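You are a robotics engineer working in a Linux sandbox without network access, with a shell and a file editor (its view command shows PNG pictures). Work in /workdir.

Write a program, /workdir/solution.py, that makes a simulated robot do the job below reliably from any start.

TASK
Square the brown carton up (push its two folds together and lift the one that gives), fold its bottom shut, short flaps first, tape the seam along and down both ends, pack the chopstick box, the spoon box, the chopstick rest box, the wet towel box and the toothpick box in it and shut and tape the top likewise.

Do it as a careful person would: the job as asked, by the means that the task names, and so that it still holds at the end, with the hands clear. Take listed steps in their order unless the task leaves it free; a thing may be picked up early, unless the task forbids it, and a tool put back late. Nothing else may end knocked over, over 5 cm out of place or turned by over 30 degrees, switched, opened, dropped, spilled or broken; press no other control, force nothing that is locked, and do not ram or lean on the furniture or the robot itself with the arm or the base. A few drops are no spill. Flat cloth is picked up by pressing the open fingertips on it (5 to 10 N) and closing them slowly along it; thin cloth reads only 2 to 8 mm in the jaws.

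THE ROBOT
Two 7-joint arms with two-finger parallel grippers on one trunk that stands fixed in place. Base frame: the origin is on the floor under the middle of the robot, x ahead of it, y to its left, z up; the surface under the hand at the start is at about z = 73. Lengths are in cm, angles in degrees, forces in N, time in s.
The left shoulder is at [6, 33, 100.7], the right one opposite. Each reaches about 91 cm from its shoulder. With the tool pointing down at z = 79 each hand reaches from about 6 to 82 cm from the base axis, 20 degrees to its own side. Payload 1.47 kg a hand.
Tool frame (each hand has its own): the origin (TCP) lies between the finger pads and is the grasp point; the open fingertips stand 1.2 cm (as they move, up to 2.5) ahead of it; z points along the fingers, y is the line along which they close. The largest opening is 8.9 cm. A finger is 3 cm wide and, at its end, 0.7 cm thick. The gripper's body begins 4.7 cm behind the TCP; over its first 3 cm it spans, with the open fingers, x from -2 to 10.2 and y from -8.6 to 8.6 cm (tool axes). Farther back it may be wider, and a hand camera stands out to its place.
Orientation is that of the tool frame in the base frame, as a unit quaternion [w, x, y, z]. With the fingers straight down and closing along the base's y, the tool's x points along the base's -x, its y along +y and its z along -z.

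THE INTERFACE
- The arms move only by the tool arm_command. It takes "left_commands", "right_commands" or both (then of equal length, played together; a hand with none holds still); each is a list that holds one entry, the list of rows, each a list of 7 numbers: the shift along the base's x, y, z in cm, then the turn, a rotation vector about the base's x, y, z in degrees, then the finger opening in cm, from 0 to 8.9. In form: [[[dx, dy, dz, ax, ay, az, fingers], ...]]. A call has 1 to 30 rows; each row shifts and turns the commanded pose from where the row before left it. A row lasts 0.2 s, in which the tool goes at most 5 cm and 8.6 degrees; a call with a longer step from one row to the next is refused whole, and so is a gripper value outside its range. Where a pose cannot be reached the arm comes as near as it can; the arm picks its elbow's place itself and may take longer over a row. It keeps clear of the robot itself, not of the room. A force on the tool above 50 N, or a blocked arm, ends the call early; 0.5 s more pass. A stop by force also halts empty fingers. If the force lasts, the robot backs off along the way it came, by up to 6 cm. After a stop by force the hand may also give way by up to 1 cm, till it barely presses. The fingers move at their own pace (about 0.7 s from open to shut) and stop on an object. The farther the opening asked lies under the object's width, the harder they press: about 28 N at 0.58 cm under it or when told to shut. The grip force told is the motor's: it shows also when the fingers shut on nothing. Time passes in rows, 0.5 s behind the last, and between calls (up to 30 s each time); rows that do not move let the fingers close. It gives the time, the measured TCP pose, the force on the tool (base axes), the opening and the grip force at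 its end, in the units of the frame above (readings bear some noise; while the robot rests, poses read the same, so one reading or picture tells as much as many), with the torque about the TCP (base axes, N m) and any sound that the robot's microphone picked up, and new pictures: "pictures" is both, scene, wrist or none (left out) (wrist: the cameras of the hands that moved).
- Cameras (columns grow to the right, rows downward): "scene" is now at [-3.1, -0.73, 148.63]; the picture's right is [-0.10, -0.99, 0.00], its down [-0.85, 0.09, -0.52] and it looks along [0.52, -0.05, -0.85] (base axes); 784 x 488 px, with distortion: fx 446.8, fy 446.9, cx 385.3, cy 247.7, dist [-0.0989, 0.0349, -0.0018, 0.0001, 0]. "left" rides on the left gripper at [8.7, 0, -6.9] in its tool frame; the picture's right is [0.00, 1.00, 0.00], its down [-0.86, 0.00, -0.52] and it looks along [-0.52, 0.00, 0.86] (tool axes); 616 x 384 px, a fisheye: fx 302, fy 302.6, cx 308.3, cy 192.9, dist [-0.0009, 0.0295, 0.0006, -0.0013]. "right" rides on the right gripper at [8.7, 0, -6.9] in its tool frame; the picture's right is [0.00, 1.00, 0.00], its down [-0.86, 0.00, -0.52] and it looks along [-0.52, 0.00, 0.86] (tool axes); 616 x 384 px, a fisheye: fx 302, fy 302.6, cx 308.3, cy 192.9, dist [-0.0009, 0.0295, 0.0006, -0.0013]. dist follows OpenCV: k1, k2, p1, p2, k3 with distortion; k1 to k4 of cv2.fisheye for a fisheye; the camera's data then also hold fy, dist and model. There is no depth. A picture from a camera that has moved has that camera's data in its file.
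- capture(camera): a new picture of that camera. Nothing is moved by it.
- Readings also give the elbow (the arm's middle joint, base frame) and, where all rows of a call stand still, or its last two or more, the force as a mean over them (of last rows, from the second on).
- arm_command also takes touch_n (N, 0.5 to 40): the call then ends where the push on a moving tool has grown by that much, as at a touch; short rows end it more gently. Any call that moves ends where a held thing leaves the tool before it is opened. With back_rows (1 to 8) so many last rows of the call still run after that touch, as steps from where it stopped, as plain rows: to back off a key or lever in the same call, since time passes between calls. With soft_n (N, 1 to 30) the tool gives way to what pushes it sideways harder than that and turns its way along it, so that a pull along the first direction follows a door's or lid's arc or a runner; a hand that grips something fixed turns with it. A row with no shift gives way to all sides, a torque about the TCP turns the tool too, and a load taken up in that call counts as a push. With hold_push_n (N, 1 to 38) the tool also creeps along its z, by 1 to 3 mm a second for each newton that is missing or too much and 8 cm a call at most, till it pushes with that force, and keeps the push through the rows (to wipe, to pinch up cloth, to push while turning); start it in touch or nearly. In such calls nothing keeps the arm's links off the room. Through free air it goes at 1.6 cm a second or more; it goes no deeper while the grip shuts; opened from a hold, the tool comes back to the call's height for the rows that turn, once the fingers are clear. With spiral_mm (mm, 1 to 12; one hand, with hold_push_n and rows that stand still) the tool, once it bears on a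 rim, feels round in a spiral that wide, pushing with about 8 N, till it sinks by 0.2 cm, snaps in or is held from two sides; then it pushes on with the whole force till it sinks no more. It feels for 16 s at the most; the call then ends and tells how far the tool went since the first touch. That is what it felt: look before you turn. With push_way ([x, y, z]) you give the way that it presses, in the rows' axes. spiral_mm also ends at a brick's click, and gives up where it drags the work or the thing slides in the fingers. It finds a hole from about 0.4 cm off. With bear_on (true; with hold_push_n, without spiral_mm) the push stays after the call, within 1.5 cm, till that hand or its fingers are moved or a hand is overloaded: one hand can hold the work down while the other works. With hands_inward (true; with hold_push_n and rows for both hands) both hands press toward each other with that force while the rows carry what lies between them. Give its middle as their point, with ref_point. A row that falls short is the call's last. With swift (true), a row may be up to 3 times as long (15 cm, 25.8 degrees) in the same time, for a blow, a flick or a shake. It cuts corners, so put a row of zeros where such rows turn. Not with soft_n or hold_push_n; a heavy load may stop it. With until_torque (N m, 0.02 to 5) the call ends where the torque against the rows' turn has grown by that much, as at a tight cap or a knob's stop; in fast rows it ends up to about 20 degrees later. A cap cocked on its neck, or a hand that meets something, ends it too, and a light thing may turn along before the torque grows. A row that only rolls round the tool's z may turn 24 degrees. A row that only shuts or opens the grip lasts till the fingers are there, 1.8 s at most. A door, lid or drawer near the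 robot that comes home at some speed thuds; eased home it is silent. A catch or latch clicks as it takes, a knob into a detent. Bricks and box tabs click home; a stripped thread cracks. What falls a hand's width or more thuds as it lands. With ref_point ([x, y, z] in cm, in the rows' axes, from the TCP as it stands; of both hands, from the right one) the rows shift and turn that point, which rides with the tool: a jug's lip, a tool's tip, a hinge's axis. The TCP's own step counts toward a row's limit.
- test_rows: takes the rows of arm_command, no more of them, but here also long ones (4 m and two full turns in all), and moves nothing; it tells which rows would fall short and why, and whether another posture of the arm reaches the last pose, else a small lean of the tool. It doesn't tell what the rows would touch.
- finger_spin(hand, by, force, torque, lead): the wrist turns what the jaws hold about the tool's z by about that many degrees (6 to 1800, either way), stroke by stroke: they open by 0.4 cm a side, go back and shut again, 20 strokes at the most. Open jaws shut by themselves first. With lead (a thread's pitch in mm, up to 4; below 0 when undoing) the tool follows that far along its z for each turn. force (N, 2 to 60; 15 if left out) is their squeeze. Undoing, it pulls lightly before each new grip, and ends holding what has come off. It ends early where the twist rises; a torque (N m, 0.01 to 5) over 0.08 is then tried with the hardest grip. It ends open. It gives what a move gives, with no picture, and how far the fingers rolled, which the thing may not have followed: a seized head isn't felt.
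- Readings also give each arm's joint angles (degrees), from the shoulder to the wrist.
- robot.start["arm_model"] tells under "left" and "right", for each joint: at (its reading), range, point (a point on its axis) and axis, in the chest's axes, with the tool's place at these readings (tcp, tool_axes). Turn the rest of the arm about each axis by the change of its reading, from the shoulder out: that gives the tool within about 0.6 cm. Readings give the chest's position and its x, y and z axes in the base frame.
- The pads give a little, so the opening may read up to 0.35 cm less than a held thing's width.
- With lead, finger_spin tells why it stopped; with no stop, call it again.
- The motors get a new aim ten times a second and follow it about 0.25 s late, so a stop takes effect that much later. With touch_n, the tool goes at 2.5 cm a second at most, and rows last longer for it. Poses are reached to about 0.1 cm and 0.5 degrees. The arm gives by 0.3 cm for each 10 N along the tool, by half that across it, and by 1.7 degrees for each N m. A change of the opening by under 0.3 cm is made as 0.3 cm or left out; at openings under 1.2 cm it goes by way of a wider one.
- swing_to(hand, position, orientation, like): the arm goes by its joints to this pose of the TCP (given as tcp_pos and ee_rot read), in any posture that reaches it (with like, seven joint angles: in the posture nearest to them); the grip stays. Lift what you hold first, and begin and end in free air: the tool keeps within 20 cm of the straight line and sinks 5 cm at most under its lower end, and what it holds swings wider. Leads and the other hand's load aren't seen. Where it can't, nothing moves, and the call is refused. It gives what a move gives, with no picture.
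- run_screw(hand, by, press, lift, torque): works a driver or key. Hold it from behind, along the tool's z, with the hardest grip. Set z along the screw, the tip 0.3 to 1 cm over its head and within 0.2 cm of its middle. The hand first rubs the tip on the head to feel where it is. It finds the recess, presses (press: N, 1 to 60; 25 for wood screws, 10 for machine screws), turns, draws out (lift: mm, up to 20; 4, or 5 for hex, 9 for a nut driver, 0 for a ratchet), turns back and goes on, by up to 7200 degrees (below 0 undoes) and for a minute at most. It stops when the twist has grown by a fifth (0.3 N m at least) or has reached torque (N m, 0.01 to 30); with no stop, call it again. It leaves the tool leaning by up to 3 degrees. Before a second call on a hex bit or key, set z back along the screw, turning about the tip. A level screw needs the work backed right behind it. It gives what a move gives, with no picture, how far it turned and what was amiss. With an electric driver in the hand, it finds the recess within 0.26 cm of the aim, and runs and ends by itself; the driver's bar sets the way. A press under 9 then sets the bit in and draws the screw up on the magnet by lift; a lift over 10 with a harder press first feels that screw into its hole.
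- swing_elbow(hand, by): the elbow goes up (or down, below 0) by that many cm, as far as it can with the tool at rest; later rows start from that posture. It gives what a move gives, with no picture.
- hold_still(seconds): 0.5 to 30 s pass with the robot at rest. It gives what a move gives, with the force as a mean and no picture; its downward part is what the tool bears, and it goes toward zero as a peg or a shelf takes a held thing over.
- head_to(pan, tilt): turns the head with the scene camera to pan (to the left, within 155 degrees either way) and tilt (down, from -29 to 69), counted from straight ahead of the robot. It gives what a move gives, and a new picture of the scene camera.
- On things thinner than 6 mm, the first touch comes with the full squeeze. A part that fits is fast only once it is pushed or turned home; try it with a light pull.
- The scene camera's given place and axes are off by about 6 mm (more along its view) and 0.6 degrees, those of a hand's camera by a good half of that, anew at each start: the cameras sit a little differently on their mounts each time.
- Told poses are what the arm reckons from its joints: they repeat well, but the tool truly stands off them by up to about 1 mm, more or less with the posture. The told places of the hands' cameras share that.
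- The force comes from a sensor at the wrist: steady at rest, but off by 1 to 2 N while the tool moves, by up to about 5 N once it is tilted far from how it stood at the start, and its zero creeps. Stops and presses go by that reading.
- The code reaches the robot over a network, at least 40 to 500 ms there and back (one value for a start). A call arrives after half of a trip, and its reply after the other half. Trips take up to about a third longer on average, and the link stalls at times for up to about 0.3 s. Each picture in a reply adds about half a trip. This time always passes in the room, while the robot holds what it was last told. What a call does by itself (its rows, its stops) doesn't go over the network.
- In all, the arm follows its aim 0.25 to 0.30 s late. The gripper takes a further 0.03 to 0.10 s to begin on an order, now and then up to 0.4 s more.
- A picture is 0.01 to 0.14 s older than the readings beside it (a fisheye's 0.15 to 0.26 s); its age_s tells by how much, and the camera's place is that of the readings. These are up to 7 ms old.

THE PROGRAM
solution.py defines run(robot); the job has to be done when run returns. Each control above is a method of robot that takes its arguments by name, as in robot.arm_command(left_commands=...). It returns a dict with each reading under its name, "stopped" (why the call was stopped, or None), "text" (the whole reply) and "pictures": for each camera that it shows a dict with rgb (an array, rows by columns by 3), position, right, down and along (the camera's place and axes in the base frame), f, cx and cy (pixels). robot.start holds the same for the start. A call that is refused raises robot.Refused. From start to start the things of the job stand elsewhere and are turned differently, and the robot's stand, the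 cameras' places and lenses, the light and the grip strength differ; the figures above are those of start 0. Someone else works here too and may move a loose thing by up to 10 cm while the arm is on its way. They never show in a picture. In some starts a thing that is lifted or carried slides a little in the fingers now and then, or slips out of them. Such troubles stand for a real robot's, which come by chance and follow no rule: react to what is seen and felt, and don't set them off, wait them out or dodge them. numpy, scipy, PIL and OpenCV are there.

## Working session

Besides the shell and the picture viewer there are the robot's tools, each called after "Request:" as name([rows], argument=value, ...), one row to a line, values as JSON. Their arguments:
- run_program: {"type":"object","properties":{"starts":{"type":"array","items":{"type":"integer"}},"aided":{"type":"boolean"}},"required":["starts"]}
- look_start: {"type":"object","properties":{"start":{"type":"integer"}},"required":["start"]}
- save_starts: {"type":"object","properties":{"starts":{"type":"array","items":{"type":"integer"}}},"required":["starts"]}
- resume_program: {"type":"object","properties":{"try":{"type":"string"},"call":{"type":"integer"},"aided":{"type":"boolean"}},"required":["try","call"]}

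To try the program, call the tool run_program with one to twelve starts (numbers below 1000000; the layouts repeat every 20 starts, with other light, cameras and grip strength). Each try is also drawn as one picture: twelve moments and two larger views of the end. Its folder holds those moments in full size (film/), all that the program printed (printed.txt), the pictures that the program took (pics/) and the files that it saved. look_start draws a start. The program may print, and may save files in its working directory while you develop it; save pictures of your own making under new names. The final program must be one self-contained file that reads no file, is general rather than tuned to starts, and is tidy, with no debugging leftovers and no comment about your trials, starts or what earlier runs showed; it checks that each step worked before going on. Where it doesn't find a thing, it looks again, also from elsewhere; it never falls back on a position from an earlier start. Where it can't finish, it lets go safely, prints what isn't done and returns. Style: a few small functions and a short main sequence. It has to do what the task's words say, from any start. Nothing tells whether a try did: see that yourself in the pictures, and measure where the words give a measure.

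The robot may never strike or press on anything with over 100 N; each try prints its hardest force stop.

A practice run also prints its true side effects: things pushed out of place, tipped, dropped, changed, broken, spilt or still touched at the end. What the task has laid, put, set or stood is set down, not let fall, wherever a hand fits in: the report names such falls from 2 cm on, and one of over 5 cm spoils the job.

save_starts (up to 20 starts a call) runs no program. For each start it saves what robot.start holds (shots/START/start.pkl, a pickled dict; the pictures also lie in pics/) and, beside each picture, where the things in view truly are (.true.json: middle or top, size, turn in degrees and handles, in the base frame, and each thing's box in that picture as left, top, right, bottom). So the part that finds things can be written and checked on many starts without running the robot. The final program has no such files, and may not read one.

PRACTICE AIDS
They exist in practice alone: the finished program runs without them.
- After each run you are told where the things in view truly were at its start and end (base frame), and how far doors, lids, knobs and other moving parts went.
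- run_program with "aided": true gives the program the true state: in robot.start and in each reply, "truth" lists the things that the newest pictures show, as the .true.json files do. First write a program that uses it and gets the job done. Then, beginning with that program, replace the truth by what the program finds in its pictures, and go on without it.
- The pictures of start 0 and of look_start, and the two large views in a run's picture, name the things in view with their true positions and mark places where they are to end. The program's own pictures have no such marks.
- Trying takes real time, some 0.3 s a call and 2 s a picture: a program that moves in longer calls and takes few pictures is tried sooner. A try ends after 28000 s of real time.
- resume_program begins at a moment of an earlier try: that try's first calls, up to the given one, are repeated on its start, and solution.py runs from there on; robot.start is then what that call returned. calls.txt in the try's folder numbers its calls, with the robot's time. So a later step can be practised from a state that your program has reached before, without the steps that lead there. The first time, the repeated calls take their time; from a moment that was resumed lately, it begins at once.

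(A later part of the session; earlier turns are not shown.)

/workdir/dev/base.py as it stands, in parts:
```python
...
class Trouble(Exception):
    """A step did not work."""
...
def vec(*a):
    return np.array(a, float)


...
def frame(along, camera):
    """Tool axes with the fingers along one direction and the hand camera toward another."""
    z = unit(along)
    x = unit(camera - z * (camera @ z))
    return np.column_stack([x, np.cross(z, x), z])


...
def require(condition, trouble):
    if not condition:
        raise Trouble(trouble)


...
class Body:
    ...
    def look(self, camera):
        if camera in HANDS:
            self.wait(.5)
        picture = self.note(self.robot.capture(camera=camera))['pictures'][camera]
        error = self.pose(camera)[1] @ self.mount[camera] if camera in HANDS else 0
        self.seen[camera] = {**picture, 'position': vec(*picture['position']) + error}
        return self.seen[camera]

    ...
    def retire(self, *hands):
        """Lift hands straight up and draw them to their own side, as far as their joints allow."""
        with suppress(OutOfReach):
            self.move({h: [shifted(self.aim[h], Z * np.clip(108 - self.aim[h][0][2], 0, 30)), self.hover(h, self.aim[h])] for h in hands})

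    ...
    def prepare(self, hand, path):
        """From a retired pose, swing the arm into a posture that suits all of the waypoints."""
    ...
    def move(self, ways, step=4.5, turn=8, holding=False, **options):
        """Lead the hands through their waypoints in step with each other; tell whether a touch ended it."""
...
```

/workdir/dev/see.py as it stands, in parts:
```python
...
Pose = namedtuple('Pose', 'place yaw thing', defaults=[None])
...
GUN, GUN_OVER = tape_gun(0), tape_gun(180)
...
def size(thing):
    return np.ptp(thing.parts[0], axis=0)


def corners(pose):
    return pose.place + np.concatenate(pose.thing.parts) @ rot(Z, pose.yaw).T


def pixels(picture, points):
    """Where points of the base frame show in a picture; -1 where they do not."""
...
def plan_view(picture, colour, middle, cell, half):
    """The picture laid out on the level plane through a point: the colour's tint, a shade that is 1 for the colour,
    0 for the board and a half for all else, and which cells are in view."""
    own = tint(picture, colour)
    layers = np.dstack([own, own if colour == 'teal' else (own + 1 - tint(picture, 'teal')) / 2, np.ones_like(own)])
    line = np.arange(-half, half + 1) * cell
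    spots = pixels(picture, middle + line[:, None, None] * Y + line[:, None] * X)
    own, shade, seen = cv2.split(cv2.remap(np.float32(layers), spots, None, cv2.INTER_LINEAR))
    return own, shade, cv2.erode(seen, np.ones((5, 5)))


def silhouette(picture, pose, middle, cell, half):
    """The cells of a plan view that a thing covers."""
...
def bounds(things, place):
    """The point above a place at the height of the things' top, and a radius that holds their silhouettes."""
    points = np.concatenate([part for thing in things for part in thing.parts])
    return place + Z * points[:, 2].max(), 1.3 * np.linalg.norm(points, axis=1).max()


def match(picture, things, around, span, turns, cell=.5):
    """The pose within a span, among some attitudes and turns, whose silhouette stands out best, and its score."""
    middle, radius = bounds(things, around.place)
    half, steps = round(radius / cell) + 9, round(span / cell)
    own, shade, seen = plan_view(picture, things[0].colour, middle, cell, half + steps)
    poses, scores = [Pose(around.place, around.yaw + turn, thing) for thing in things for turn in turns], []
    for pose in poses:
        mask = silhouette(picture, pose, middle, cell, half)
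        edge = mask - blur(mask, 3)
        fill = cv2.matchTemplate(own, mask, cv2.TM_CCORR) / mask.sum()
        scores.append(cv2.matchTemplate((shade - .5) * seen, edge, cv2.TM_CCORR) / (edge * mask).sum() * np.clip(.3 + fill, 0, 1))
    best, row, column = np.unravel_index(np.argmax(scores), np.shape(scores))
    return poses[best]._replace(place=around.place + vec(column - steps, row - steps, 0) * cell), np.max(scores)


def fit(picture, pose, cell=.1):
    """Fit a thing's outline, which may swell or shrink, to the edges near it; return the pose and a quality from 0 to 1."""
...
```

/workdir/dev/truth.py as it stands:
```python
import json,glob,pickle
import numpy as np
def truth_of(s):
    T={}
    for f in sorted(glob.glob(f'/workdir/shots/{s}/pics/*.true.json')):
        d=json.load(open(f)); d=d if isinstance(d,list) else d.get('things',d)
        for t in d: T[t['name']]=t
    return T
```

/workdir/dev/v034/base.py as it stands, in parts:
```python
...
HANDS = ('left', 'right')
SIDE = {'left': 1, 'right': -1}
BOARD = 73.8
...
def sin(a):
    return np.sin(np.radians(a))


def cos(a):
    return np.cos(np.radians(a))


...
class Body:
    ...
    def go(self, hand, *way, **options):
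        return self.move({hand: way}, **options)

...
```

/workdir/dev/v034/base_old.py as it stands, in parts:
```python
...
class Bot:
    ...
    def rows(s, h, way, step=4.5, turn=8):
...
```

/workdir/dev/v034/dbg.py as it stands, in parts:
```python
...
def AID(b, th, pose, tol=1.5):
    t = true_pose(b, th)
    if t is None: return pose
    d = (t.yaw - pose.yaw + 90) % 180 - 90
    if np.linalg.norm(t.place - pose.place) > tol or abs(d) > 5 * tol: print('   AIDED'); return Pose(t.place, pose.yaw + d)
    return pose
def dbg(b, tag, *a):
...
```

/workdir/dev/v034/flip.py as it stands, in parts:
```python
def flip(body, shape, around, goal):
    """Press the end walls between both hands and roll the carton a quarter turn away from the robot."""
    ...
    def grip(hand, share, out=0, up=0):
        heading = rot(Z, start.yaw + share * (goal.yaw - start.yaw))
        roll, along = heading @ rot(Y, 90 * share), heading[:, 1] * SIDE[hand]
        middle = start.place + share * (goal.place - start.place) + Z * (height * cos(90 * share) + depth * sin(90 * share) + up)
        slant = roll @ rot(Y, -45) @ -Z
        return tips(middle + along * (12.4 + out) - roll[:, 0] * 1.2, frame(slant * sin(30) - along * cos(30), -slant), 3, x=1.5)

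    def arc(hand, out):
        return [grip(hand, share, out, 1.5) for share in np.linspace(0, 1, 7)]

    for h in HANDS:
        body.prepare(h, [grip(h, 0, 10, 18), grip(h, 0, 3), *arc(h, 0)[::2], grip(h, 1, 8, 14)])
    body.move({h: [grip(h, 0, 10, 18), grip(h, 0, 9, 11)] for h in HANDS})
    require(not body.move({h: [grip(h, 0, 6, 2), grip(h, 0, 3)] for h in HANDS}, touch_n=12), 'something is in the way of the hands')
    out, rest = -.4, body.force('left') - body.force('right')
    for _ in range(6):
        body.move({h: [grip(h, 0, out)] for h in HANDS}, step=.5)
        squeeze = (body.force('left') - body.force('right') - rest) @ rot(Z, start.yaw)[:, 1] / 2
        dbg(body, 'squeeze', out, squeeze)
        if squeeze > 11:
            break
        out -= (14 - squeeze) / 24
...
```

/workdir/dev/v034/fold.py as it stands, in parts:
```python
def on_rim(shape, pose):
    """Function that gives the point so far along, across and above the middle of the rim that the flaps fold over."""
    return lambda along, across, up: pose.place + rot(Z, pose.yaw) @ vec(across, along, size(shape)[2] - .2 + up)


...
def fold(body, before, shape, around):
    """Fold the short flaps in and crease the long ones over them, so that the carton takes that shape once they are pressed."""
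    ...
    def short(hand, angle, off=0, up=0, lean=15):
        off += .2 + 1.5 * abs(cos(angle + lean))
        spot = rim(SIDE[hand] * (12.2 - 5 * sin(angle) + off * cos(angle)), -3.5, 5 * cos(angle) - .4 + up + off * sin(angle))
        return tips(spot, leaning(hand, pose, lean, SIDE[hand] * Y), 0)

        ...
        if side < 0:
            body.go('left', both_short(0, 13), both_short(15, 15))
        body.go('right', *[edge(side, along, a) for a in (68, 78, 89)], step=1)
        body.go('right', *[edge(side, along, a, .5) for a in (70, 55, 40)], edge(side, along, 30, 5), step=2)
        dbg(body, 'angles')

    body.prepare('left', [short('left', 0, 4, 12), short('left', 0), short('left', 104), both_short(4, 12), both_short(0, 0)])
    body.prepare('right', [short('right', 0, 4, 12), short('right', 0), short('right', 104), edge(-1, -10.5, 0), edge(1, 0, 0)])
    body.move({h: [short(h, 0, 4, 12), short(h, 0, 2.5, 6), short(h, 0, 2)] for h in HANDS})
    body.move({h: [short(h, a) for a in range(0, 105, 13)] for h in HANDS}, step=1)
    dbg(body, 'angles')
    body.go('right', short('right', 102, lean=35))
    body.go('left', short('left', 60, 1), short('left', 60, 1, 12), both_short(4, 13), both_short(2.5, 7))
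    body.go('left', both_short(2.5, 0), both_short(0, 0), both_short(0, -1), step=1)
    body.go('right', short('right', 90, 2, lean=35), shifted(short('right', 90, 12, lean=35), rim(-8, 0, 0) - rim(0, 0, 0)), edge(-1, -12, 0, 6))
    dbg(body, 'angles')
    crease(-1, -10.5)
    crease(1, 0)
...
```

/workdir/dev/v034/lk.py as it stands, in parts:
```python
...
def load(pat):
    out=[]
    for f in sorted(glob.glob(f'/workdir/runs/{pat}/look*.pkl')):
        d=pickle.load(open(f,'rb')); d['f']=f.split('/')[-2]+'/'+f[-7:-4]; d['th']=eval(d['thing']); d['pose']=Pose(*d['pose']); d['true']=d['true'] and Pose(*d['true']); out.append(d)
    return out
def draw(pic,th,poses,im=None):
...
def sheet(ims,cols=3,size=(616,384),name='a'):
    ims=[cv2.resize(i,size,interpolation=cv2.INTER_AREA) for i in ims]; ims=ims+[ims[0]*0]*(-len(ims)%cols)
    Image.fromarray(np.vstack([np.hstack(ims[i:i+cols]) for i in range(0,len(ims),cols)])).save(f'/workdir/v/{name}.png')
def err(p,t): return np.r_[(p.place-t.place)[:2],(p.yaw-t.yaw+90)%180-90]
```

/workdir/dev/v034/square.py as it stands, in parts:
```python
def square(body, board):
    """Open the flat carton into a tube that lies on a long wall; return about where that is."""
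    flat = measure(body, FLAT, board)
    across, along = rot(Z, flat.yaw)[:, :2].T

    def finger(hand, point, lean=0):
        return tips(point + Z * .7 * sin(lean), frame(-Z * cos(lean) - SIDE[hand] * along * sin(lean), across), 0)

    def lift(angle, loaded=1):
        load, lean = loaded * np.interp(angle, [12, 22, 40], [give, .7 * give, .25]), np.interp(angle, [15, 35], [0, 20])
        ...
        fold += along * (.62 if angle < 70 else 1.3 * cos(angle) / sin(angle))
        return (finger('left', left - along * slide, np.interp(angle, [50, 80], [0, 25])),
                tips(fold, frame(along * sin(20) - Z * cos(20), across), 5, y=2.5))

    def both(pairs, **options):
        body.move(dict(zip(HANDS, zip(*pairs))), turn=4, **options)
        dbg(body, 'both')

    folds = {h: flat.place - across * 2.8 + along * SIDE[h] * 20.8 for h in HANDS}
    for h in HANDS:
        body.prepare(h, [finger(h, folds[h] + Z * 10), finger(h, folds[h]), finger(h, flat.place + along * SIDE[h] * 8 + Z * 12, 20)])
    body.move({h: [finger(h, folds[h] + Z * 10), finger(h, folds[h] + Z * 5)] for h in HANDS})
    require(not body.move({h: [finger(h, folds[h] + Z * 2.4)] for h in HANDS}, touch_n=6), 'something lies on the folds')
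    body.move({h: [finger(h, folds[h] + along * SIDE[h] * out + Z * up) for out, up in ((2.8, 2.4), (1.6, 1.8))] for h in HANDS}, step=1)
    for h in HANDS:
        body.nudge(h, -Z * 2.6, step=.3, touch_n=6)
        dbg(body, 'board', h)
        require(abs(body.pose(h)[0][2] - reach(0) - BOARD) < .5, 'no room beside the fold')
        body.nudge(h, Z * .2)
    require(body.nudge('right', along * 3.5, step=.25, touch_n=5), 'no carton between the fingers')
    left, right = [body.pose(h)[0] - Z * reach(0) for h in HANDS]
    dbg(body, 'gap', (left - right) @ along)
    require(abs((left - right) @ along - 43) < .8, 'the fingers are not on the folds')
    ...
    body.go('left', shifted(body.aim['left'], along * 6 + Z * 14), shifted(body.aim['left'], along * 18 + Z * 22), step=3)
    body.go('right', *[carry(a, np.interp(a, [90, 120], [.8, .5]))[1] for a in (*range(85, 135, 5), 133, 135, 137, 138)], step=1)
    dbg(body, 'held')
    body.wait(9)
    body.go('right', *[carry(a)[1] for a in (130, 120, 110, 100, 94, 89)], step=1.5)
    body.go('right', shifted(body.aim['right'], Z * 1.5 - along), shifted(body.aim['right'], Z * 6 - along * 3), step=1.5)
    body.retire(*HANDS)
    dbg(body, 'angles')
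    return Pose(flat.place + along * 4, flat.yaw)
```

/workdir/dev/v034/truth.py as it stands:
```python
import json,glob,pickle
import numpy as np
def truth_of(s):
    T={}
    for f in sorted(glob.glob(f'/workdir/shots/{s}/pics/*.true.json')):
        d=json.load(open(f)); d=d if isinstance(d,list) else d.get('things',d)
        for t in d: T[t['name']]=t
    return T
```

View /workdir/runs/034_start3/film.png

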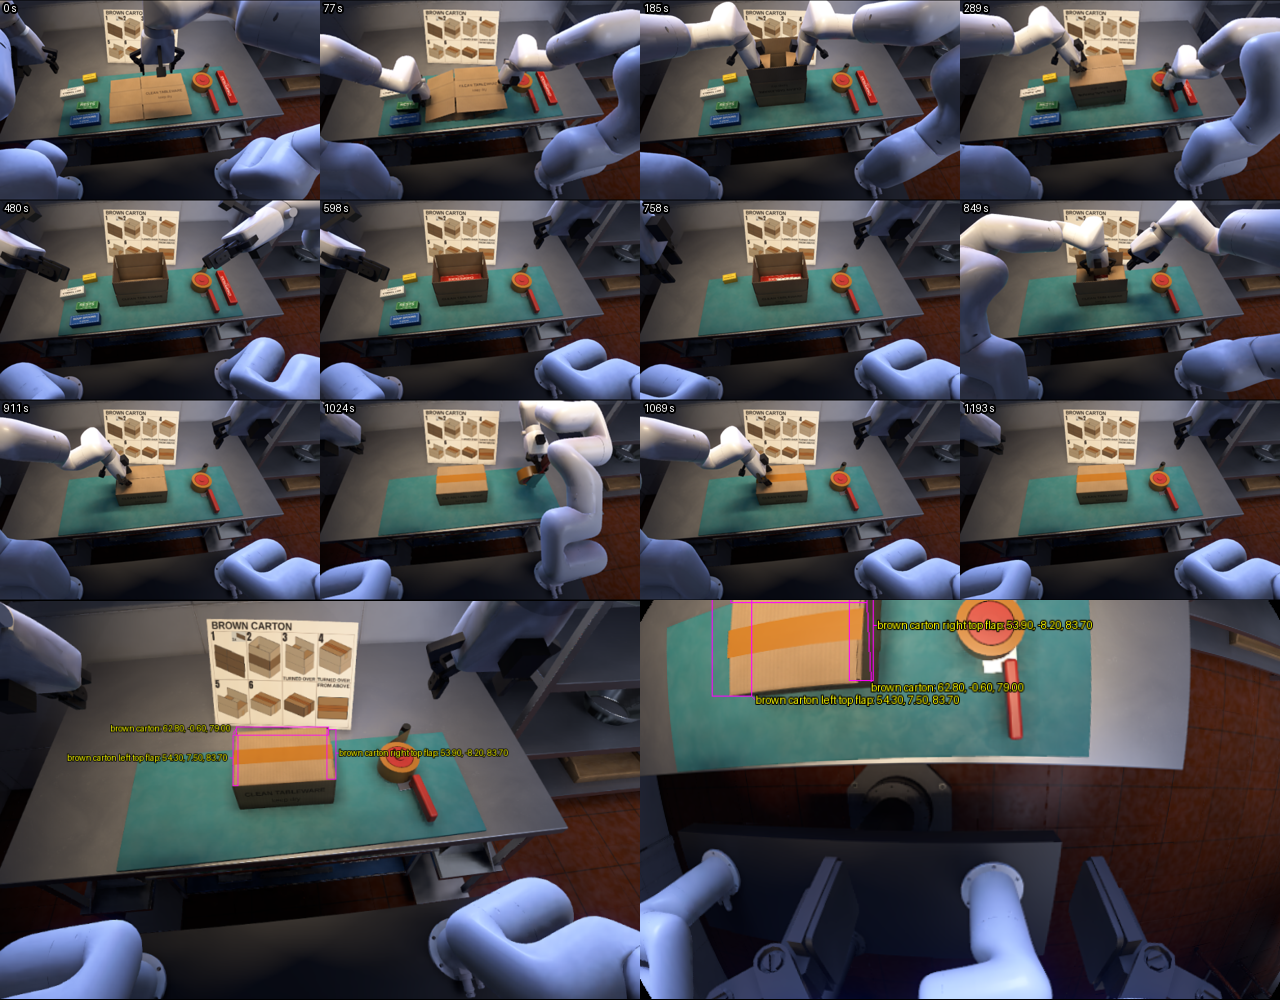

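```bash
cd /workdir && cat > /tmp/l.py <<'E'
import sys; sys.path.insert(0,'dev')
from truth import truth_of
import numpy as np
for s in range(20):
    T=truth_of(s); o=[s]
    for n in ('teal prep board','brown carton','red tape gun','chopstick box','spoon box','chopstick rest box','wet towel box','toothpick box'):
        t=T.get(n); o.append('-' if not t else '%5.1f %5.1f %4d |'%(*t['centre'][:2],t['yaw']))
    print(*o)
    others=[(n,t.get('centre')) for n,t in T.items() if not n.startswith('brown') and not n.endswith(('box','gun','board'))]
    print('     ',others)
E
python3 /tmp/l.py
```

```text
0  44.1   1.1  -90 |  43.6  10.6  -90 |  43.9 -28.4    0 |  47.3 -44.5  166 |  32.3  33.6  -88 |  40.3  33.1  -93 |  48.4  36.8   74 |  59.9  30.8  -14 |
      []
1  65.9   1.0  -90 |  65.5  10.5  -90 |  65.5 -28.5    0 |  70.1 -44.4  146 |  54.4  33.6  -88 |  62.4  33.0  -93 |  70.4  33.5  -89 |  78.6  37.1 -168 |
      []
2  44.6  -5.2  -89 |  43.9   4.3  -89 | -  45.4 -47.2    1 |  33.0  26.3  -92 |  40.5  27.8  -86 |  48.1  27.4  -88 |  59.4  29.4  145 |
      []
3  49.6  -4.1  -89 |  48.9   5.4  -89 | -  50.2 -46.1    1 |  37.3  28.3  -87 |  45.3  27.9  -92 |  54.6  37.0   97 |  64.3  28.9   99 |
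      []
4  43.7  -4.0  -90 |  43.2   5.5  -90 | -  45.6 -46.4    6 |  31.1  26.9   97 |  45.0  27.1   90 |  48.6  38.3    9 |  62.2  33.0  132 |
      []
5  45.1   3.5  -89 |  44.4  13.0  -89 |  45.6 -26.0    1 |  49.6 -40.1  171 |  32.6  35.7  -87 |  41.5  42.2  -94 |  48.6  36.0  -88 |  57.7  40.7    3 |
      [('carton leaflet', [77.1, -1.4, 86.3])]
6  49.8  11.5  -90 |  49.4  21.0  -90 |  49.5 -18.0    0 |  58.1 -32.2  169 |  35.0  48.2   82 |  46.6  51.3 -176 |  66.4  50.3  169 |  64.2  39.1 -149 |
      []
7  45.3  -5.5  -89 |  44.7   4.0  -89 |  45.4 -35.0    1 |  41.0 -51.3 -162 |  30.0  33.5  100 |  41.2  26.5  -92 |  52.2  27.4 -111 |  63.3  28.4  174 |
      []
8  38.4   3.0  -90 |  37.9  12.5  -90 | -  38.5 -39.0    0 |  26.5  35.5  -88 |  34.5  35.0  -93 |  42.5  35.5  -89 |  53.7  29.0   80 |
      []
9  40.2  -0.1  -91 |  39.9   9.4  -91 | -  40.9 -45.3 -178 |  27.7  40.7  -82 |  31.3  27.6 -169 |  39.4  40.8   87 |  57.6  27.8 -117 |
      []
10  44.7  -4.0  -91 |  44.3   5.6  -91 | -  40.9 -50.4   -6 |  30.3  33.4   89 |  39.3  31.6  -91 |  48.9  32.6  -92 |  59.2  33.8 -118 |
      []
11  40.7   7.7  -90 |  40.1  17.2  -90 | -  40.9 -34.3    0 |  28.7  40.1  -88 |  36.7  39.6  -93 |  44.7  40.2  -89 |  54.7  41.2   71 |
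      [('carton leaflet', [69.6, 20.3, 86.3])]
12  45.5  -0.5  -89 |  44.9   9.0  -89 | -  48.5 -42.9    1 |  33.3  31.8  -87 |  40.9  34.6  -83 |  49.3  32.0  -88 |  61.7  34.6  172 |
      []
13  45.2 -11.9  -91 |  44.8  -2.4  -91 |  44.6 -41.3   -1 |  38.2 -56.0  -15 |  33.7  20.8  -89 |  42.5  16.8   97 |  49.7  20.6  -90 |  58.8  13.8   36 |
      []
14  49.6  11.6  -89 |  48.9  21.1  -89 |  50.1 -17.9    1 |  59.2 -34.7  176 |  37.1  43.8  -87 |  45.1  43.5  -92 |  53.0  44.2  -88 |  61.9  37.0  -17 |
      []
15  49.5   4.5  -90 |  49.1  14.0  -90 |  49.2 -24.9    0 |  49.2 -37.5    0 |  35.2  39.2   92 |  46.0  36.6  -93 |  56.1  44.5  -47 |  62.2  30.7 -127 |
      []
16  39.5  -0.4  -91 |  39.1   9.1  -91 |  39.1 -29.9   -1 |  38.6 -46.8 -146 |  24.6  30.8  -95 |  37.1  34.7 -121 |  54.6  39.4   77 |  52.8  23.6   -4 |
      [('carton leaflet', [75.4, 5.0, 86.3])]
17  40.0   4.0  -90 |  39.5  13.5  -90 | -  40.0 -38.0    0 |  23.6  41.2  -90 |  36.2  36.0  -93 |  44.2  36.5  -89 |  56.7  39.7   39 |
      [('carton leaflet', [73.3, 7.9, 86.3])]
18  64.8   4.1  -90 | - -  70.1 -42.5    5 |  53.3  36.7  -88 |  61.3  36.2  -93 |  69.3  36.6  -89 |  77.3  38.9  167 |
      []
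19  40.4 -10.7  -90 |  40.1  -3.6  -90 | -  50.4 -51.7  -10 |  28.7  21.8  -88 |  36.7  21.3  -93 |  44.7  21.8  -89 |  57.4  15.8  -79 |
      []
```

```bash
cd /workdir && grep -h -A6 -B2 SHORT runs/034_start{0,1,6}/printed.txt | cut -c1-200 | head -70; for s in 0 2 3 6; do echo == $s; grep -B5 -A3 'press left 22' runs/034_start$s/printed.txt | grep -E 'survey|angles|press' | cut -c1-150; done
```

```text
      moved spoon box [48.5, 4.9, 94.0] [32.4, 33.6, 75.6] -88.0 0
  599 angles W 90.3 - 89.7 B 89.9 - 90.1 90.1 T 0.6 1.4 - 1.2 [57.9, 0.0, 79.0] -89.0 90
  604 SHORT [ 30.  27. 119.] 3.224663593686145 0.34373496824650723 [-17.9, -13.2, 21.1, 97.4, -175.2, -94.7, 94.9]
raceback (most recent call last):
  File "solution.py", line 368, in g
    try: f(robot)
         ~^^^^^^^
  File "solution.py", line 815, in run
    attempt(body, pack, box, slot, spot, board)
--
  318 grip 20.9 l[53.3 11.  94.3]F[-1  0 17]w8.6 r[ 46.2 -19.7  76.8]F[0 1 0]w2.2
  322 gun [ 3.9 -1.7  0. ] 66 T [-0.21, -0.11, -0.1] F [-0.2, -0.9, 0.2]
  325 SHORT [ 56.6 -16.4 114.8] 14.125121606678595 179.41751747630738 [5.2, 62.1, 29.1, 22.3, 6.4, 163.7, 34.8]
  330 SHORT [ 45.4 -19.7  96.6] 11.59801613050257 163.4436662524971 [55.0, -48.3, 15.8, 181.2, -87.0, 75.7, -42.3]
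TROUBLE seal: the right hand fell short of its aim
  330 angles W 90.0 90.0 - B 90.0 90.0 90.3 90.3 T 0.0 - -0.0 - [44.8, 4.2, 87.4] -83.0 90
  332 STOP stopped in row 3 (left hand): the held thing left the tool; the commanded pose is now the 
  339 find carton [54.8  5.4] 7.199999999999999 q 0.43 err [1.7 0.2 0.2]
  339 swing right 8.5 [ 35. -45.  -9. 120. -13.  91.  26.]
  346 survey carton [53.7  4.7] 7.199999999999999 q 0.34 err [ 0.5 -0.5  0.2]
== 0
  258 survey carton [49.2  0.4] -1.0 q 0.35 err [0.4 0.5 0. ]
  277 press left 22 [18.4  2. ]
  277 angles W 90.2 90.2 89.8 B 90.0 90.0 90.3 90.3 T 0.0 - - 3.5 [38.9, 0.1, 87.4] -90.0 90
  282 survey carton [47.9  0.7] -0.5 q 0.38 err [ 0.3  0.6 -0.5]
== 2
  235 angles W 89.7 89.7 90.3 B 86.5 86.8 38.6 41.2 T 0.0 - - 1.9 [41.7, -0.9, 87.4] -91.0 90
  245 survey carton [50.5 -0.8] -0.5 q 0.45 err [0.1 0.3 0.5]
  262 press left 22 [19.  2.]
  262 angles W 89.9 - 90.1 B 90.0 90.0 90.3 90.3 T 0.0 - 0.7 2.7 [41.9, -0.9, 87.4] -91.0 90
  267 survey carton [50.7 -0.6] -1.0 q 0.45 err [0.1 0.4 0. ]
  914 angles W 89.9 89.9 90.1 B 89.7 89.7 90.0 90.0 T 86.3 86.2 38.8 37.4 [59.3, -1.0, 79.0] -90.0 90
  923 survey carton [50.9 -0.6] 0.0 q 0.40 err [0.3 0.4 0. ]
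  940 press left 22 [15.9  2. ]
  940 angles W 89.9 - 90.1 B 89.7 89.7 90.0 90.0 T 89.8 89.8 90.0 90.0 [59.3, -1.0, 79.0] -90.0 90
  946 survey carton [50.9 -0.6] 0.0 q 0.43 err [0.3 0.4 0. ]
 1049 angles W - 89.8 90.2 B - 89.7 - - T 90.0 90.0 90.3 90.3 [59.5, -1.3, 79.0] -90.0 90
 1058 survey carton [51.1 -1.2] -0.5 q 0.45 err [ 0.3  0.1 -0.5]
 1074 press left 22 [20.7  1.9]
 1074 angles W 89.8 - 90.2 B 89.7 89.7 90.0 90.0 T 90.0 90.0 90.2 90.3 [59.6, -1.3, 79.0] -90.0 90
 1079 survey carton [51.2 -0.9] -0.5 q 0.39 err [ 0.3  0.4 -0.5]
 1103 survey carton [51.2 -1.2] -0.5 q 0.46 err [0.2 0.  0.5]
 1117 press left 22 [21.  2.]
 1117 angles W 89.8 - 90.2 B 89.7 89.7 90.0 90.0 T 90.0 90.0 90.2 90.3 [59.8, -1.4, 79.0] -91.0 90
 1122 survey carton [51.4 -1. ] -0.5 q 0.38 err [0.3 0.3 0.5]
== 3
  245 survey carton [53.2  0.5] 1.0 q 0.34 err [-0.4 -0.5  0. ]
  248 survey carton [53.7  0.5] 0.5 q 0.38 err [ 0.1 -0.5 -0.5]
  265 press left 22 [14.3  2. ]
  265 angles W 90.2 90.3 89.8 B 89.7 89.7 90.0 90.0 T 0.0 - - 0.6 [43.6, 0.9, 87.3] -88.0 90
  271 survey carton [52.   1.8] 2.0 q 0.38 err [-0.2  0.5 -1. ]
  885 angles W 90.2 90.2 89.8 B 89.7 89.7 90.0 90.0 T 86.5 86.8 40.0 37.0 [62.1, -0.1, 79.0] -91.0 90
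  894 survey carton [53.1 -0.4] -0.5 q 0.36 err [-0.3 -0.5  0.5]
  911 press left 22 [16.1  2. ]
  911 angles W 90.2 - 89.8 B 89.7 89.7 90.0 90.0 T 89.7 89.7 90.0 90.0 [62.1, -0.1, 79.0] -91.0 90
  917 survey carton [53.2  0.7] -1.0 q 0.34 err [-0.2  0.6  0. ]
 1035 angles W - - - B - - - - T 90.0 - - - [62.3, -0.4, 79.0] -91.0 90
 1043 survey carton [53.4 -0.5] -1.0 q 0.39 err [-0.2 -0.3  0. ]
 1059 press left 22 [20.3  2. ]
 1059 angles W 90.2 - 89.8 B 89.7 89.7 90.0 90.0 T 90.0 90.0 90.2 90.2 [62.4, -0.4, 79.0] -91.0 90
 1065 survey carton [53.4  0.5] -1.0 q 0.35 err [-0.3  0.7  0. ]
== 6
  264 angles W 89.9 89.9 90.1 B 86.3 86.4 37.2 39.5 T 0.0 - - 1.8 [44.5, 4.1, 87.4] -83.0 90
  274 survey carton [53.8  4.5] 7.199999999999999 q 0.35 err [ 0.6 -0.6  0.2]
  292 press left 22 [18.5  2. ]
  292 angles W 90.0 90.0 90.0 B 90.0 90.0 90.3 90.3 T 0.0 - 0.0 - [44.7, 4.1, 87.4] -83.0 90
  297 survey carton [53.8  5.8] 7.199999999999999 q 0.30 err [0.3 0.6 0.2]
  346 survey carton [53.7  4.7] 7.199999999999999 q 0.34 err [ 0.5 -0.5  0.2]
  360 press left 22 [18.9  2. ]
  360 angles W 90.0 90.0 90.0 B 90.0 90.0 90.3 90.3 T 0.0 - -0.8 - [44.9, 4.2, 87.4] -83.0 90
  366 survey carton [53.9  5.8] 6.699999999999999 q 0.35 err [ 0.4  0.5 -0.3]
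  393 survey carton [54.   4.8] 6.699999999999999 q 0.34 err [ 0.5 -0.6 -0.3]
  408 press left 22 [19.7  2. ]
  408 angles W 90.0 90.0 90.0 B 90.0 90.0 90.3 90.3 T 0.0 - -1.2 - [45.1, 4.3, 87.4] -83.0 90
  413 survey carton [54.2  5.9] 6.199999999999999 q 0.35 err [ 0.4  0.4 -0.8]
```

```bash
cd /workdir && cat > /tmp/a.py <<'E'
exec(open('/workdir/dev/lk.py').read())
ims=[]
for s in (0,2,3,6):
    L=load(f'034_start{s}')
    for a,b in zip(L,L[1:]):
        if b['tag']=='survey' and b['thing'] in ('HALF_SHUT','SHUT') and a['tag']=='survey' and b['t']-a['t']>12:
            for d in (a,b):
                t=d['true']._replace(thing=d['th']); p,sc=match(d['picture'],[d['th']],t._replace(place=t.place+vec(1,1,0)),12,range(-30,31,5)); p,q=fit(d['picture'],p)
                print(d['f'],d['thing'],t.place,t.yaw,'err',err(p,t),'%.2f %.2f'%(sc,q))
            ims.append(draw(b['picture'],b['th'],[t,p]))
sheet(ims[:6],2)
E
python3 /tmp/a.py
```

```text
034_start0/015 HALF_SHUT [48.8 -0.1 73.8] -1.0 err [-0.   0.1  0.3] 0.52 0.81
034_start0/016 HALF_SHUT [47.6  0.1 73.8] 0.0 err [ 0.   0.  -0.4] 0.45 0.75
034_start2/015 HALF_SHUT [50.4 -1.1 73.8] -1.0 err [-0.   0.1  0.4] 0.59 0.81
034_start2/016 HALF_SHUT [50.6 -1.1 73.8] -1.0 err [0.1 0.1 0.1] 0.51 0.75
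034_start2/059 SHUT [50.6 -1.  73.8] 0.0 err [ 0.1  0.  -0.3] 0.61 0.82
034_start2/060 SHUT [50.6 -1.  73.8] 0.0 err [ 0.1 -0.  -0.3] 0.55 0.75
034_start2/064 SHUT [50.8 -1.3 73.8] 0.0 err [ 0.1  0.1 -0.5] 0.70 0.89
034_start2/065 SHUT [50.9 -1.3 73.8] 0.0 err [ 0.1  0.  -0.3] 0.52 0.70
034_start2/071 SHUT [51.  -1.2 73.8] -1.0 err [0.1 0.  0.6] 0.71 0.89
034_start2/072 SHUT [51.1 -1.2 73.8] -1.0 err [ 0.1 -0.1  0.4] 0.49 0.70
034_start3/016 HALF_SHUT [53.6  1.1 73.8] 1.0 err [-0.1 -0.  -0.3] 0.59 0.69
034_start3/017 HALF_SHUT [52.2  1.4 73.8] 3.0 err [-0.   0.  -0.4] 0.45 0.72
034_start3/052 SHUT [53.4  0.1 73.8] -1.0 err [-0.   0.1  0.5] 0.63 0.81
034_start3/053 SHUT [53.4  0.1 73.8] -1.0 err [ 0.  -0.   0.3] 0.47 0.75
034_start3/057 SHUT [53.6 -0.2 73.8] -1.0 err [0.  0.1 0.2] 0.75 0.89
034_start3/058 SHUT [53.7 -0.2 73.8] -1.0 err [0.  0.  0.1] 0.49 0.70
034_start6/016 HALF_SHUT [53.1  5.2 73.8] 7.0 err [ 0.1 -0.4  0.1] 0.51 0.71
034_start6/017 HALF_SHUT [53.4  5.2 73.8] 7.0 err [ 0.1 -0.3  0.2] 0.38 0.68
034_start6/021 HALF_SHUT [53.1  5.2 73.8] 7.0 err [ 0.1 -0.1 -0. ] 0.57 0.76
034_start6/022 HALF_SHUT [53.5  5.3 73.8] 7.0 err [ 0.2 -0.3 -0.1] 0.45 0.72
034_start6/026 HALF_SHUT [53.5  5.4 73.8] 7.0 err [ 0.1 -0.2 -0.4] 0.57 0.76
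034_start6/027 HALF_SHUT [53.7  5.5 73.8] 7.0 err [ 0.2 -0.3 -0.4] 0.46 0.74
```

```bash
cd /workdir/dev && python3 - <<'E'
s=open('see.py').read()
s=s.replace("""    line = np.arange(-half, half + 1) * cell
    spots = pixels(picture, middle + line[:, None, None] * Y + line[:, None] * X)
""","""    columns, rows = [np.arange(-n, n + 1) * cell for n in np.broadcast_to(half, 2)]
    spots = pixels(picture, middle + rows[:, None, None] * Y + columns[:, None] * X)
""")
s=s.replace("""def match(picture, things, around, span, turns, cell=.5):
    \"\"\"The pose within a span, among some attitudes and turns, whose silhouette stands out best, and its score.\"\"\"
    middle, radius = bounds(things, around.place)
    half, steps = round(radius / cell) + 9, round(span / cell)
""","""def match(picture, things, around, span=(14, 14), turns=range(-30, 31, 5), cell=.5):
    \"\"\"The pose within a span, among some attitudes and turns, whose silhouette stands out best, and its score.\"\"\"
    middle, radius = bounds(things, around.place)
    half, steps = round(radius / cell) + 9, np.int32(np.divide(span, cell))
""")
s=s.replace("vec(column - steps, row - steps, 0) * cell","vec(*([column, row] - steps), 0) * cell")
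s+='''

def area(picture, pose, inside, other=None):
    """How much of one pose's silhouette has another thing's colour, and is bare board in a second picture if one is given."""
'''
s=s[:s.index('\n\ndef area(')]
s+='''

def showing(picture, colour, pose):
    """The square centimetres of a thing's silhouette in which a colour shows, as a mask."""
    middle, radius = bounds([pose.thing], pose.place)
    return silhouette(picture, pose, middle, 1, round(radius)) * (plan_view(picture, colour, middle, 1, round(radius))[0] > .7)
'''
open('see.py','w').write(s)
E
cat > find.py <<'E'


def viewpoints(hand, pose, camera=X):
    """Waypoints within reach from which a hand's camera looks down on a thing, the steepest view first."""
    points, views = corners(pose), []
    top = (points.max(0) + points.min(0)) * [.5, .5, 0] + Z * points[:, 2].max()
    for slant in (0, -19, 19, 35):
        axes = frame(camera * sin(23 - slant) - Z * cos(23 - slant), camera)
        tcp = top + 32 * (camera * sin(slant) + Z * cos(slant)) - axes @ vec(8.7, 0, -6.9)
        if 26 < np.linalg.norm(tcp - 24.5 * axes[:, 2] - SHOULDER[hand]) < 66:
            views.append((tcp, axes, 8.9))
    require(views, f'the {pose.thing.name} is out of reach')
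    return views


def find(body, things, around, sure=.25, hands=('right',), **search):
    """Search for a thing with the head camera and, unless it shows clearly there, with the hands' cameras."""
    pose, score = match(body.look('scene'), things, around, **search)
    dbg(body, 'find', pose, score)
    for hand in hands:
        if score < sure:
            view = viewpoints(hand, Pose(vec(around.place[0], 28 * SIDE[hand], BOARD + 10), 0, things[0]))[0]
            body.prepare(hand, [view])
            body.go(hand, view)
            other = match(body.look(hand), things, around, **search)
            dbg(body, 'find again', *other)
            pose, score = max((pose, score), other, key=lambda found: found[1])
            body.retire(hand)
    pose = AID(body, pose, 5)
    require(score > .2, f'the {pose.thing.name} is not to be seen')
    return pose


def survey(body, hand, things, pose, camera=X):
    """Measure a thing's pose with a hand's camera, changing the view until the outline fits well."""
    for number, least in enumerate((.5, .45, .4, .35, .3)):
        views = viewpoints(hand, pose, camera)
        body.go(hand, views[number % len(views)])
        picture = body.look(hand)
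        found, quality = fit(picture, match(picture, things, pose)[0])
        dbg(body, 'survey', found, quality)
        if quality > least:
            found = AID(body, found)
            if np.linalg.norm(found.place - pose.place) < 6:
                return found
            pose = found
    raise Trouble(f'the {pose.thing.name} is not where it was seen')


def moved(body, pose):
    """Whether the board has come to show where the head camera last saw a thing."""
    before = showing(body.seen['scene'], pose.thing.colour, pose)
    bare = np.sum(before * showing(body.look('scene'), 'teal', pose))
    dbg(body, 'bare', pose.thing.name, bare)
    return bare > 3


def approach(body, hand, things, pose, above, camera=X):
    """Survey a thing and lead the hand to waypoints above it, once more if it has been moved meanwhile."""
    for _ in range(2):
        pose = survey(body, hand, things, pose, camera)
        body.go(hand, *above(pose))
        if not moved(body, pose):
            break
    return pose


def measure(body, shape, around):
    """Find the carton and survey it with the right hand, which ends retired."""
    pose = find(body, [shape], around)
    body.prepare('right', viewpoints('right', pose)[:1])
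    pose = survey(body, 'right', [shape], pose)
    body.retire('right')
    return pose


def calibrate(body, gun):
    """Learn how far the right camera sits off its told place, by surveying the gun with the hand turned to either side."""
    body.prepare('right', [viewpoints('right', gun, camera)[0] for camera in (Y, X, -Y)])
    gun = survey(body, 'right', [GUN], gun, Y)
    body.go('right', viewpoints('right', gun)[0])
    error = (gun.place - survey(body, 'right', [GUN], gun, -Y).place) / 2
    if np.linalg.norm(error) < 1:
        body.mount['right'] = error @ body.pose('right')[1]
    dbg(body, 'mount', body.mount['right'] * 10)
    body.go('right', viewpoints('right', gun)[0])
    body.retire('right')
E
python3 - <<'E'
s=open('/workdir/dev/square.py').read()
s=s.replace('''"""Open the flat carton into a tube that lies on a long wall; return about where that is."""''','''"""Open the flat carton into a tube that lies on a long wall."""''')
s=s.replace('''    folds = {h: flat.place - across * 2.8 + along * SIDE[h] * 20.8 for h in HANDS}
    for h in HANDS:
        body.prepare(h, [finger(h, folds[h] + Z * 10), finger(h, folds[h]), finger(h, flat.place + along * SIDE[h] * 8 + Z * 12, 20)])
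    body.move({h: [finger(h, folds[h] + Z * 10), finger(h, folds[h] + Z * 5)] for h in HANDS})
    require(not body.move({h: [finger(h, folds[h] + Z * 2.4)] for h in HANDS}, touch_n=6), 'something lies on the folds')
    body.move({h: [finger(h, folds[h] + along * SIDE[h] * out + Z * up) for out, up in ((2.8, 2.4), (1.6, 1.8))] for h in HANDS}, step=1)
''','''    def beside(hand, out, up, lean=0):
        return finger(hand, flat.place - across * 2.8 + along * SIDE[hand] * (20.8 + out) + Z * up, lean)

    for h in HANDS:
        body.prepare(h, [beside(h, -3, 10), beside(h, 2, 0), beside(h, -13, 12, 20)])
    body.move({h: [beside(h, -3, 10), beside(h, -3, 5)] for h in HANDS})
    require(not moved(body, flat), 'the carton has been moved')
    require(not body.move({h: [beside(h, -3, 2.2)] for h in HANDS}, touch_n=6), 'something lies on the carton')
    body.move({h: [beside(h, 2.8, 2.2), beside(h, 1.6, 1.8)] for h in HANDS}, step=1)
''')
s=s.replace("    return Pose(flat.place + along * 4, flat.yaw)\n","")
open('/workdir/dev/square.py','w').write(s)
s=open('/workdir/dev/flip.py').read()
s=s.replace('''    require(not body.move({h: [grip(h, 0, 6, 2)''','''    require(not moved(body, start), 'the carton has been moved')
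    require(not body.move({h: [grip(h, 0, 6, 2)''')
open('/workdir/dev/flip.py','w').write(s)
s=open('/workdir/dev/fold.py').read()
s=s.replace("size(shape)[2] - .2 + up","size(shape)[2] + up")
s=s.replace('''    body.move({h: [short(h, 0, 4, 12), short(h, 0, 2.5, 6), short(h, 0, 2)] for h in HANDS})
''','''    body.move({h: [short(h, 0, 4, 12), short(h, 0, 2.5, 6)] for h in HANDS})
    require(not moved(body, pose), 'the carton has been moved')
    body.move({h: [short(h, 0, 2)] for h in HANDS})
''')
open('/workdir/dev/fold.py','w').write(s)
E
grep -n 'HALF_SHUT\|SHUT' v034/see.py | head; grep -n "size(shape)" v034/*.py
```

```text
20:HALF_SHUT, LYING, SHUT = carton(17.6, 18.7), carton(18.7, 17.6), carton(17.6, 10.3)
v034/flip.py:6:    depth, _, height = size(shape) / 2
v034/fold.py:5:    return lambda along, across, up: pose.place + rot(Z, pose.yaw) @ vec(across, along, size(shape)[2] - .2 + up)
```

```bash
cd /workdir && grep -n 'HALF_SHUT, \|^FLAT\|def carton' -A1 solution.py | head -12; ls dev/v034; cp solution.py dev/v034/solution_034.py; tail -c 1500 runs/034_start0/calls.txt
```

```text
245:def carton(across, height, along=24.8):
246-    return Thing('carton', 'brown', [block(across, along, height)])
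--
250:FLAT, TUBE, STANDING = carton(27.2, 1.2, 41.8), carton(27.2, 17.8), carton(17.8, 27.2)
251:HALF_SHUT, LYING, SHUT = carton(17.8, 18.9), carton(18.9, 17.8), carton(17.8, 10.8)
252-GUN = Thing('tape gun', 'orange', [block(12.8, 2.2, 3.2, (-4.8, 0, 1.3)),
--
750:    pose, spot = measure(body, HALF_SHUT, around), find_box(body, box, board)
751-    hand = 'left' if spot.place[1] > pose.place[1] else 'right'
--
810:    attempt(body, fold, STANDING, HALF_SHUT, spot)
811:    attempt(body, seal, HALF_SHUT, spot, board, set())
base.py
base_old.py
cam.py
caps.py
dbg.py
dry.py
e1.py
e2.py
e3.py
find.py
flip.py
fold.py
k1.py
kin.py
lk.py
m.py
mont.py
pack.py
s1.py
s2.py
see.py
see_old.py
show.py
square.py
t1.py
t2.py
tape.py
truth.py
vt.py
 swing_to
213 463.1 s swing_to
214 465.9 s arm_command
215 472.1 s arm_command
216 474.3 s arm_command
217 475.4 s arm_command
218 476.4 s arm_command
219 481.0 s arm_command
220 483.4 s arm_command
221 485.2 s arm_command
222 487.1 s arm_command
223 489.9 s arm_command
224 490.1 s capture
225 493.2 s swing_to
226 495.6 s arm_command
227 496.9 s hold_still
228 497.2 s capture
229 500.0 s arm_command
230 500.3 s capture
231 501.9 s swing_to
232 503.9 s arm_command
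233 505.2 s hold_still
234 505.5 s capture
235 507.5 s arm_command
236 510.3 s arm_command
237 511.3 s arm_command
238 513.2 s arm_command
239 514.8 s arm_command
240 520.4 s arm_command
241 521.7 s hold_still
242 522.0 s capture
243 528.9 s arm_command
244 531.9 s arm_command
245 533.6 s arm_command
246 535.2 s arm_command
247 540.0 s arm_command
248 541.7 s arm_command
249 543.6 s arm_command
250 544.9 s hold_still
251 545.2 s capture
252 548.3 s arm_command
253 548.6 s capture
254 551.6 s swing_to
255 554.7 s arm_command
256 556.0 s hold_still
257 556.3 s capture
258 559.8 s arm_command
259 560.1 s capture
260 565.9 s swing_to
261 568.2 s arm_command
262 569.5 s hold_still
263 569.8 s capture
264 574.0 s arm_command
265 576.9 s arm_command
266 577.9 s arm_command
267 579.7 s arm_command
268 581.3 s arm_command
269 586.0 s arm_command
270 587.2 s hold_still
271 587.5 s capture
272 589.5 s arm_command
273 594.6 s arm_command
274 596.9 s arm_command
275 598.6 s arm_command
276 598.8 s capture
277 603.5 s arm_command
```

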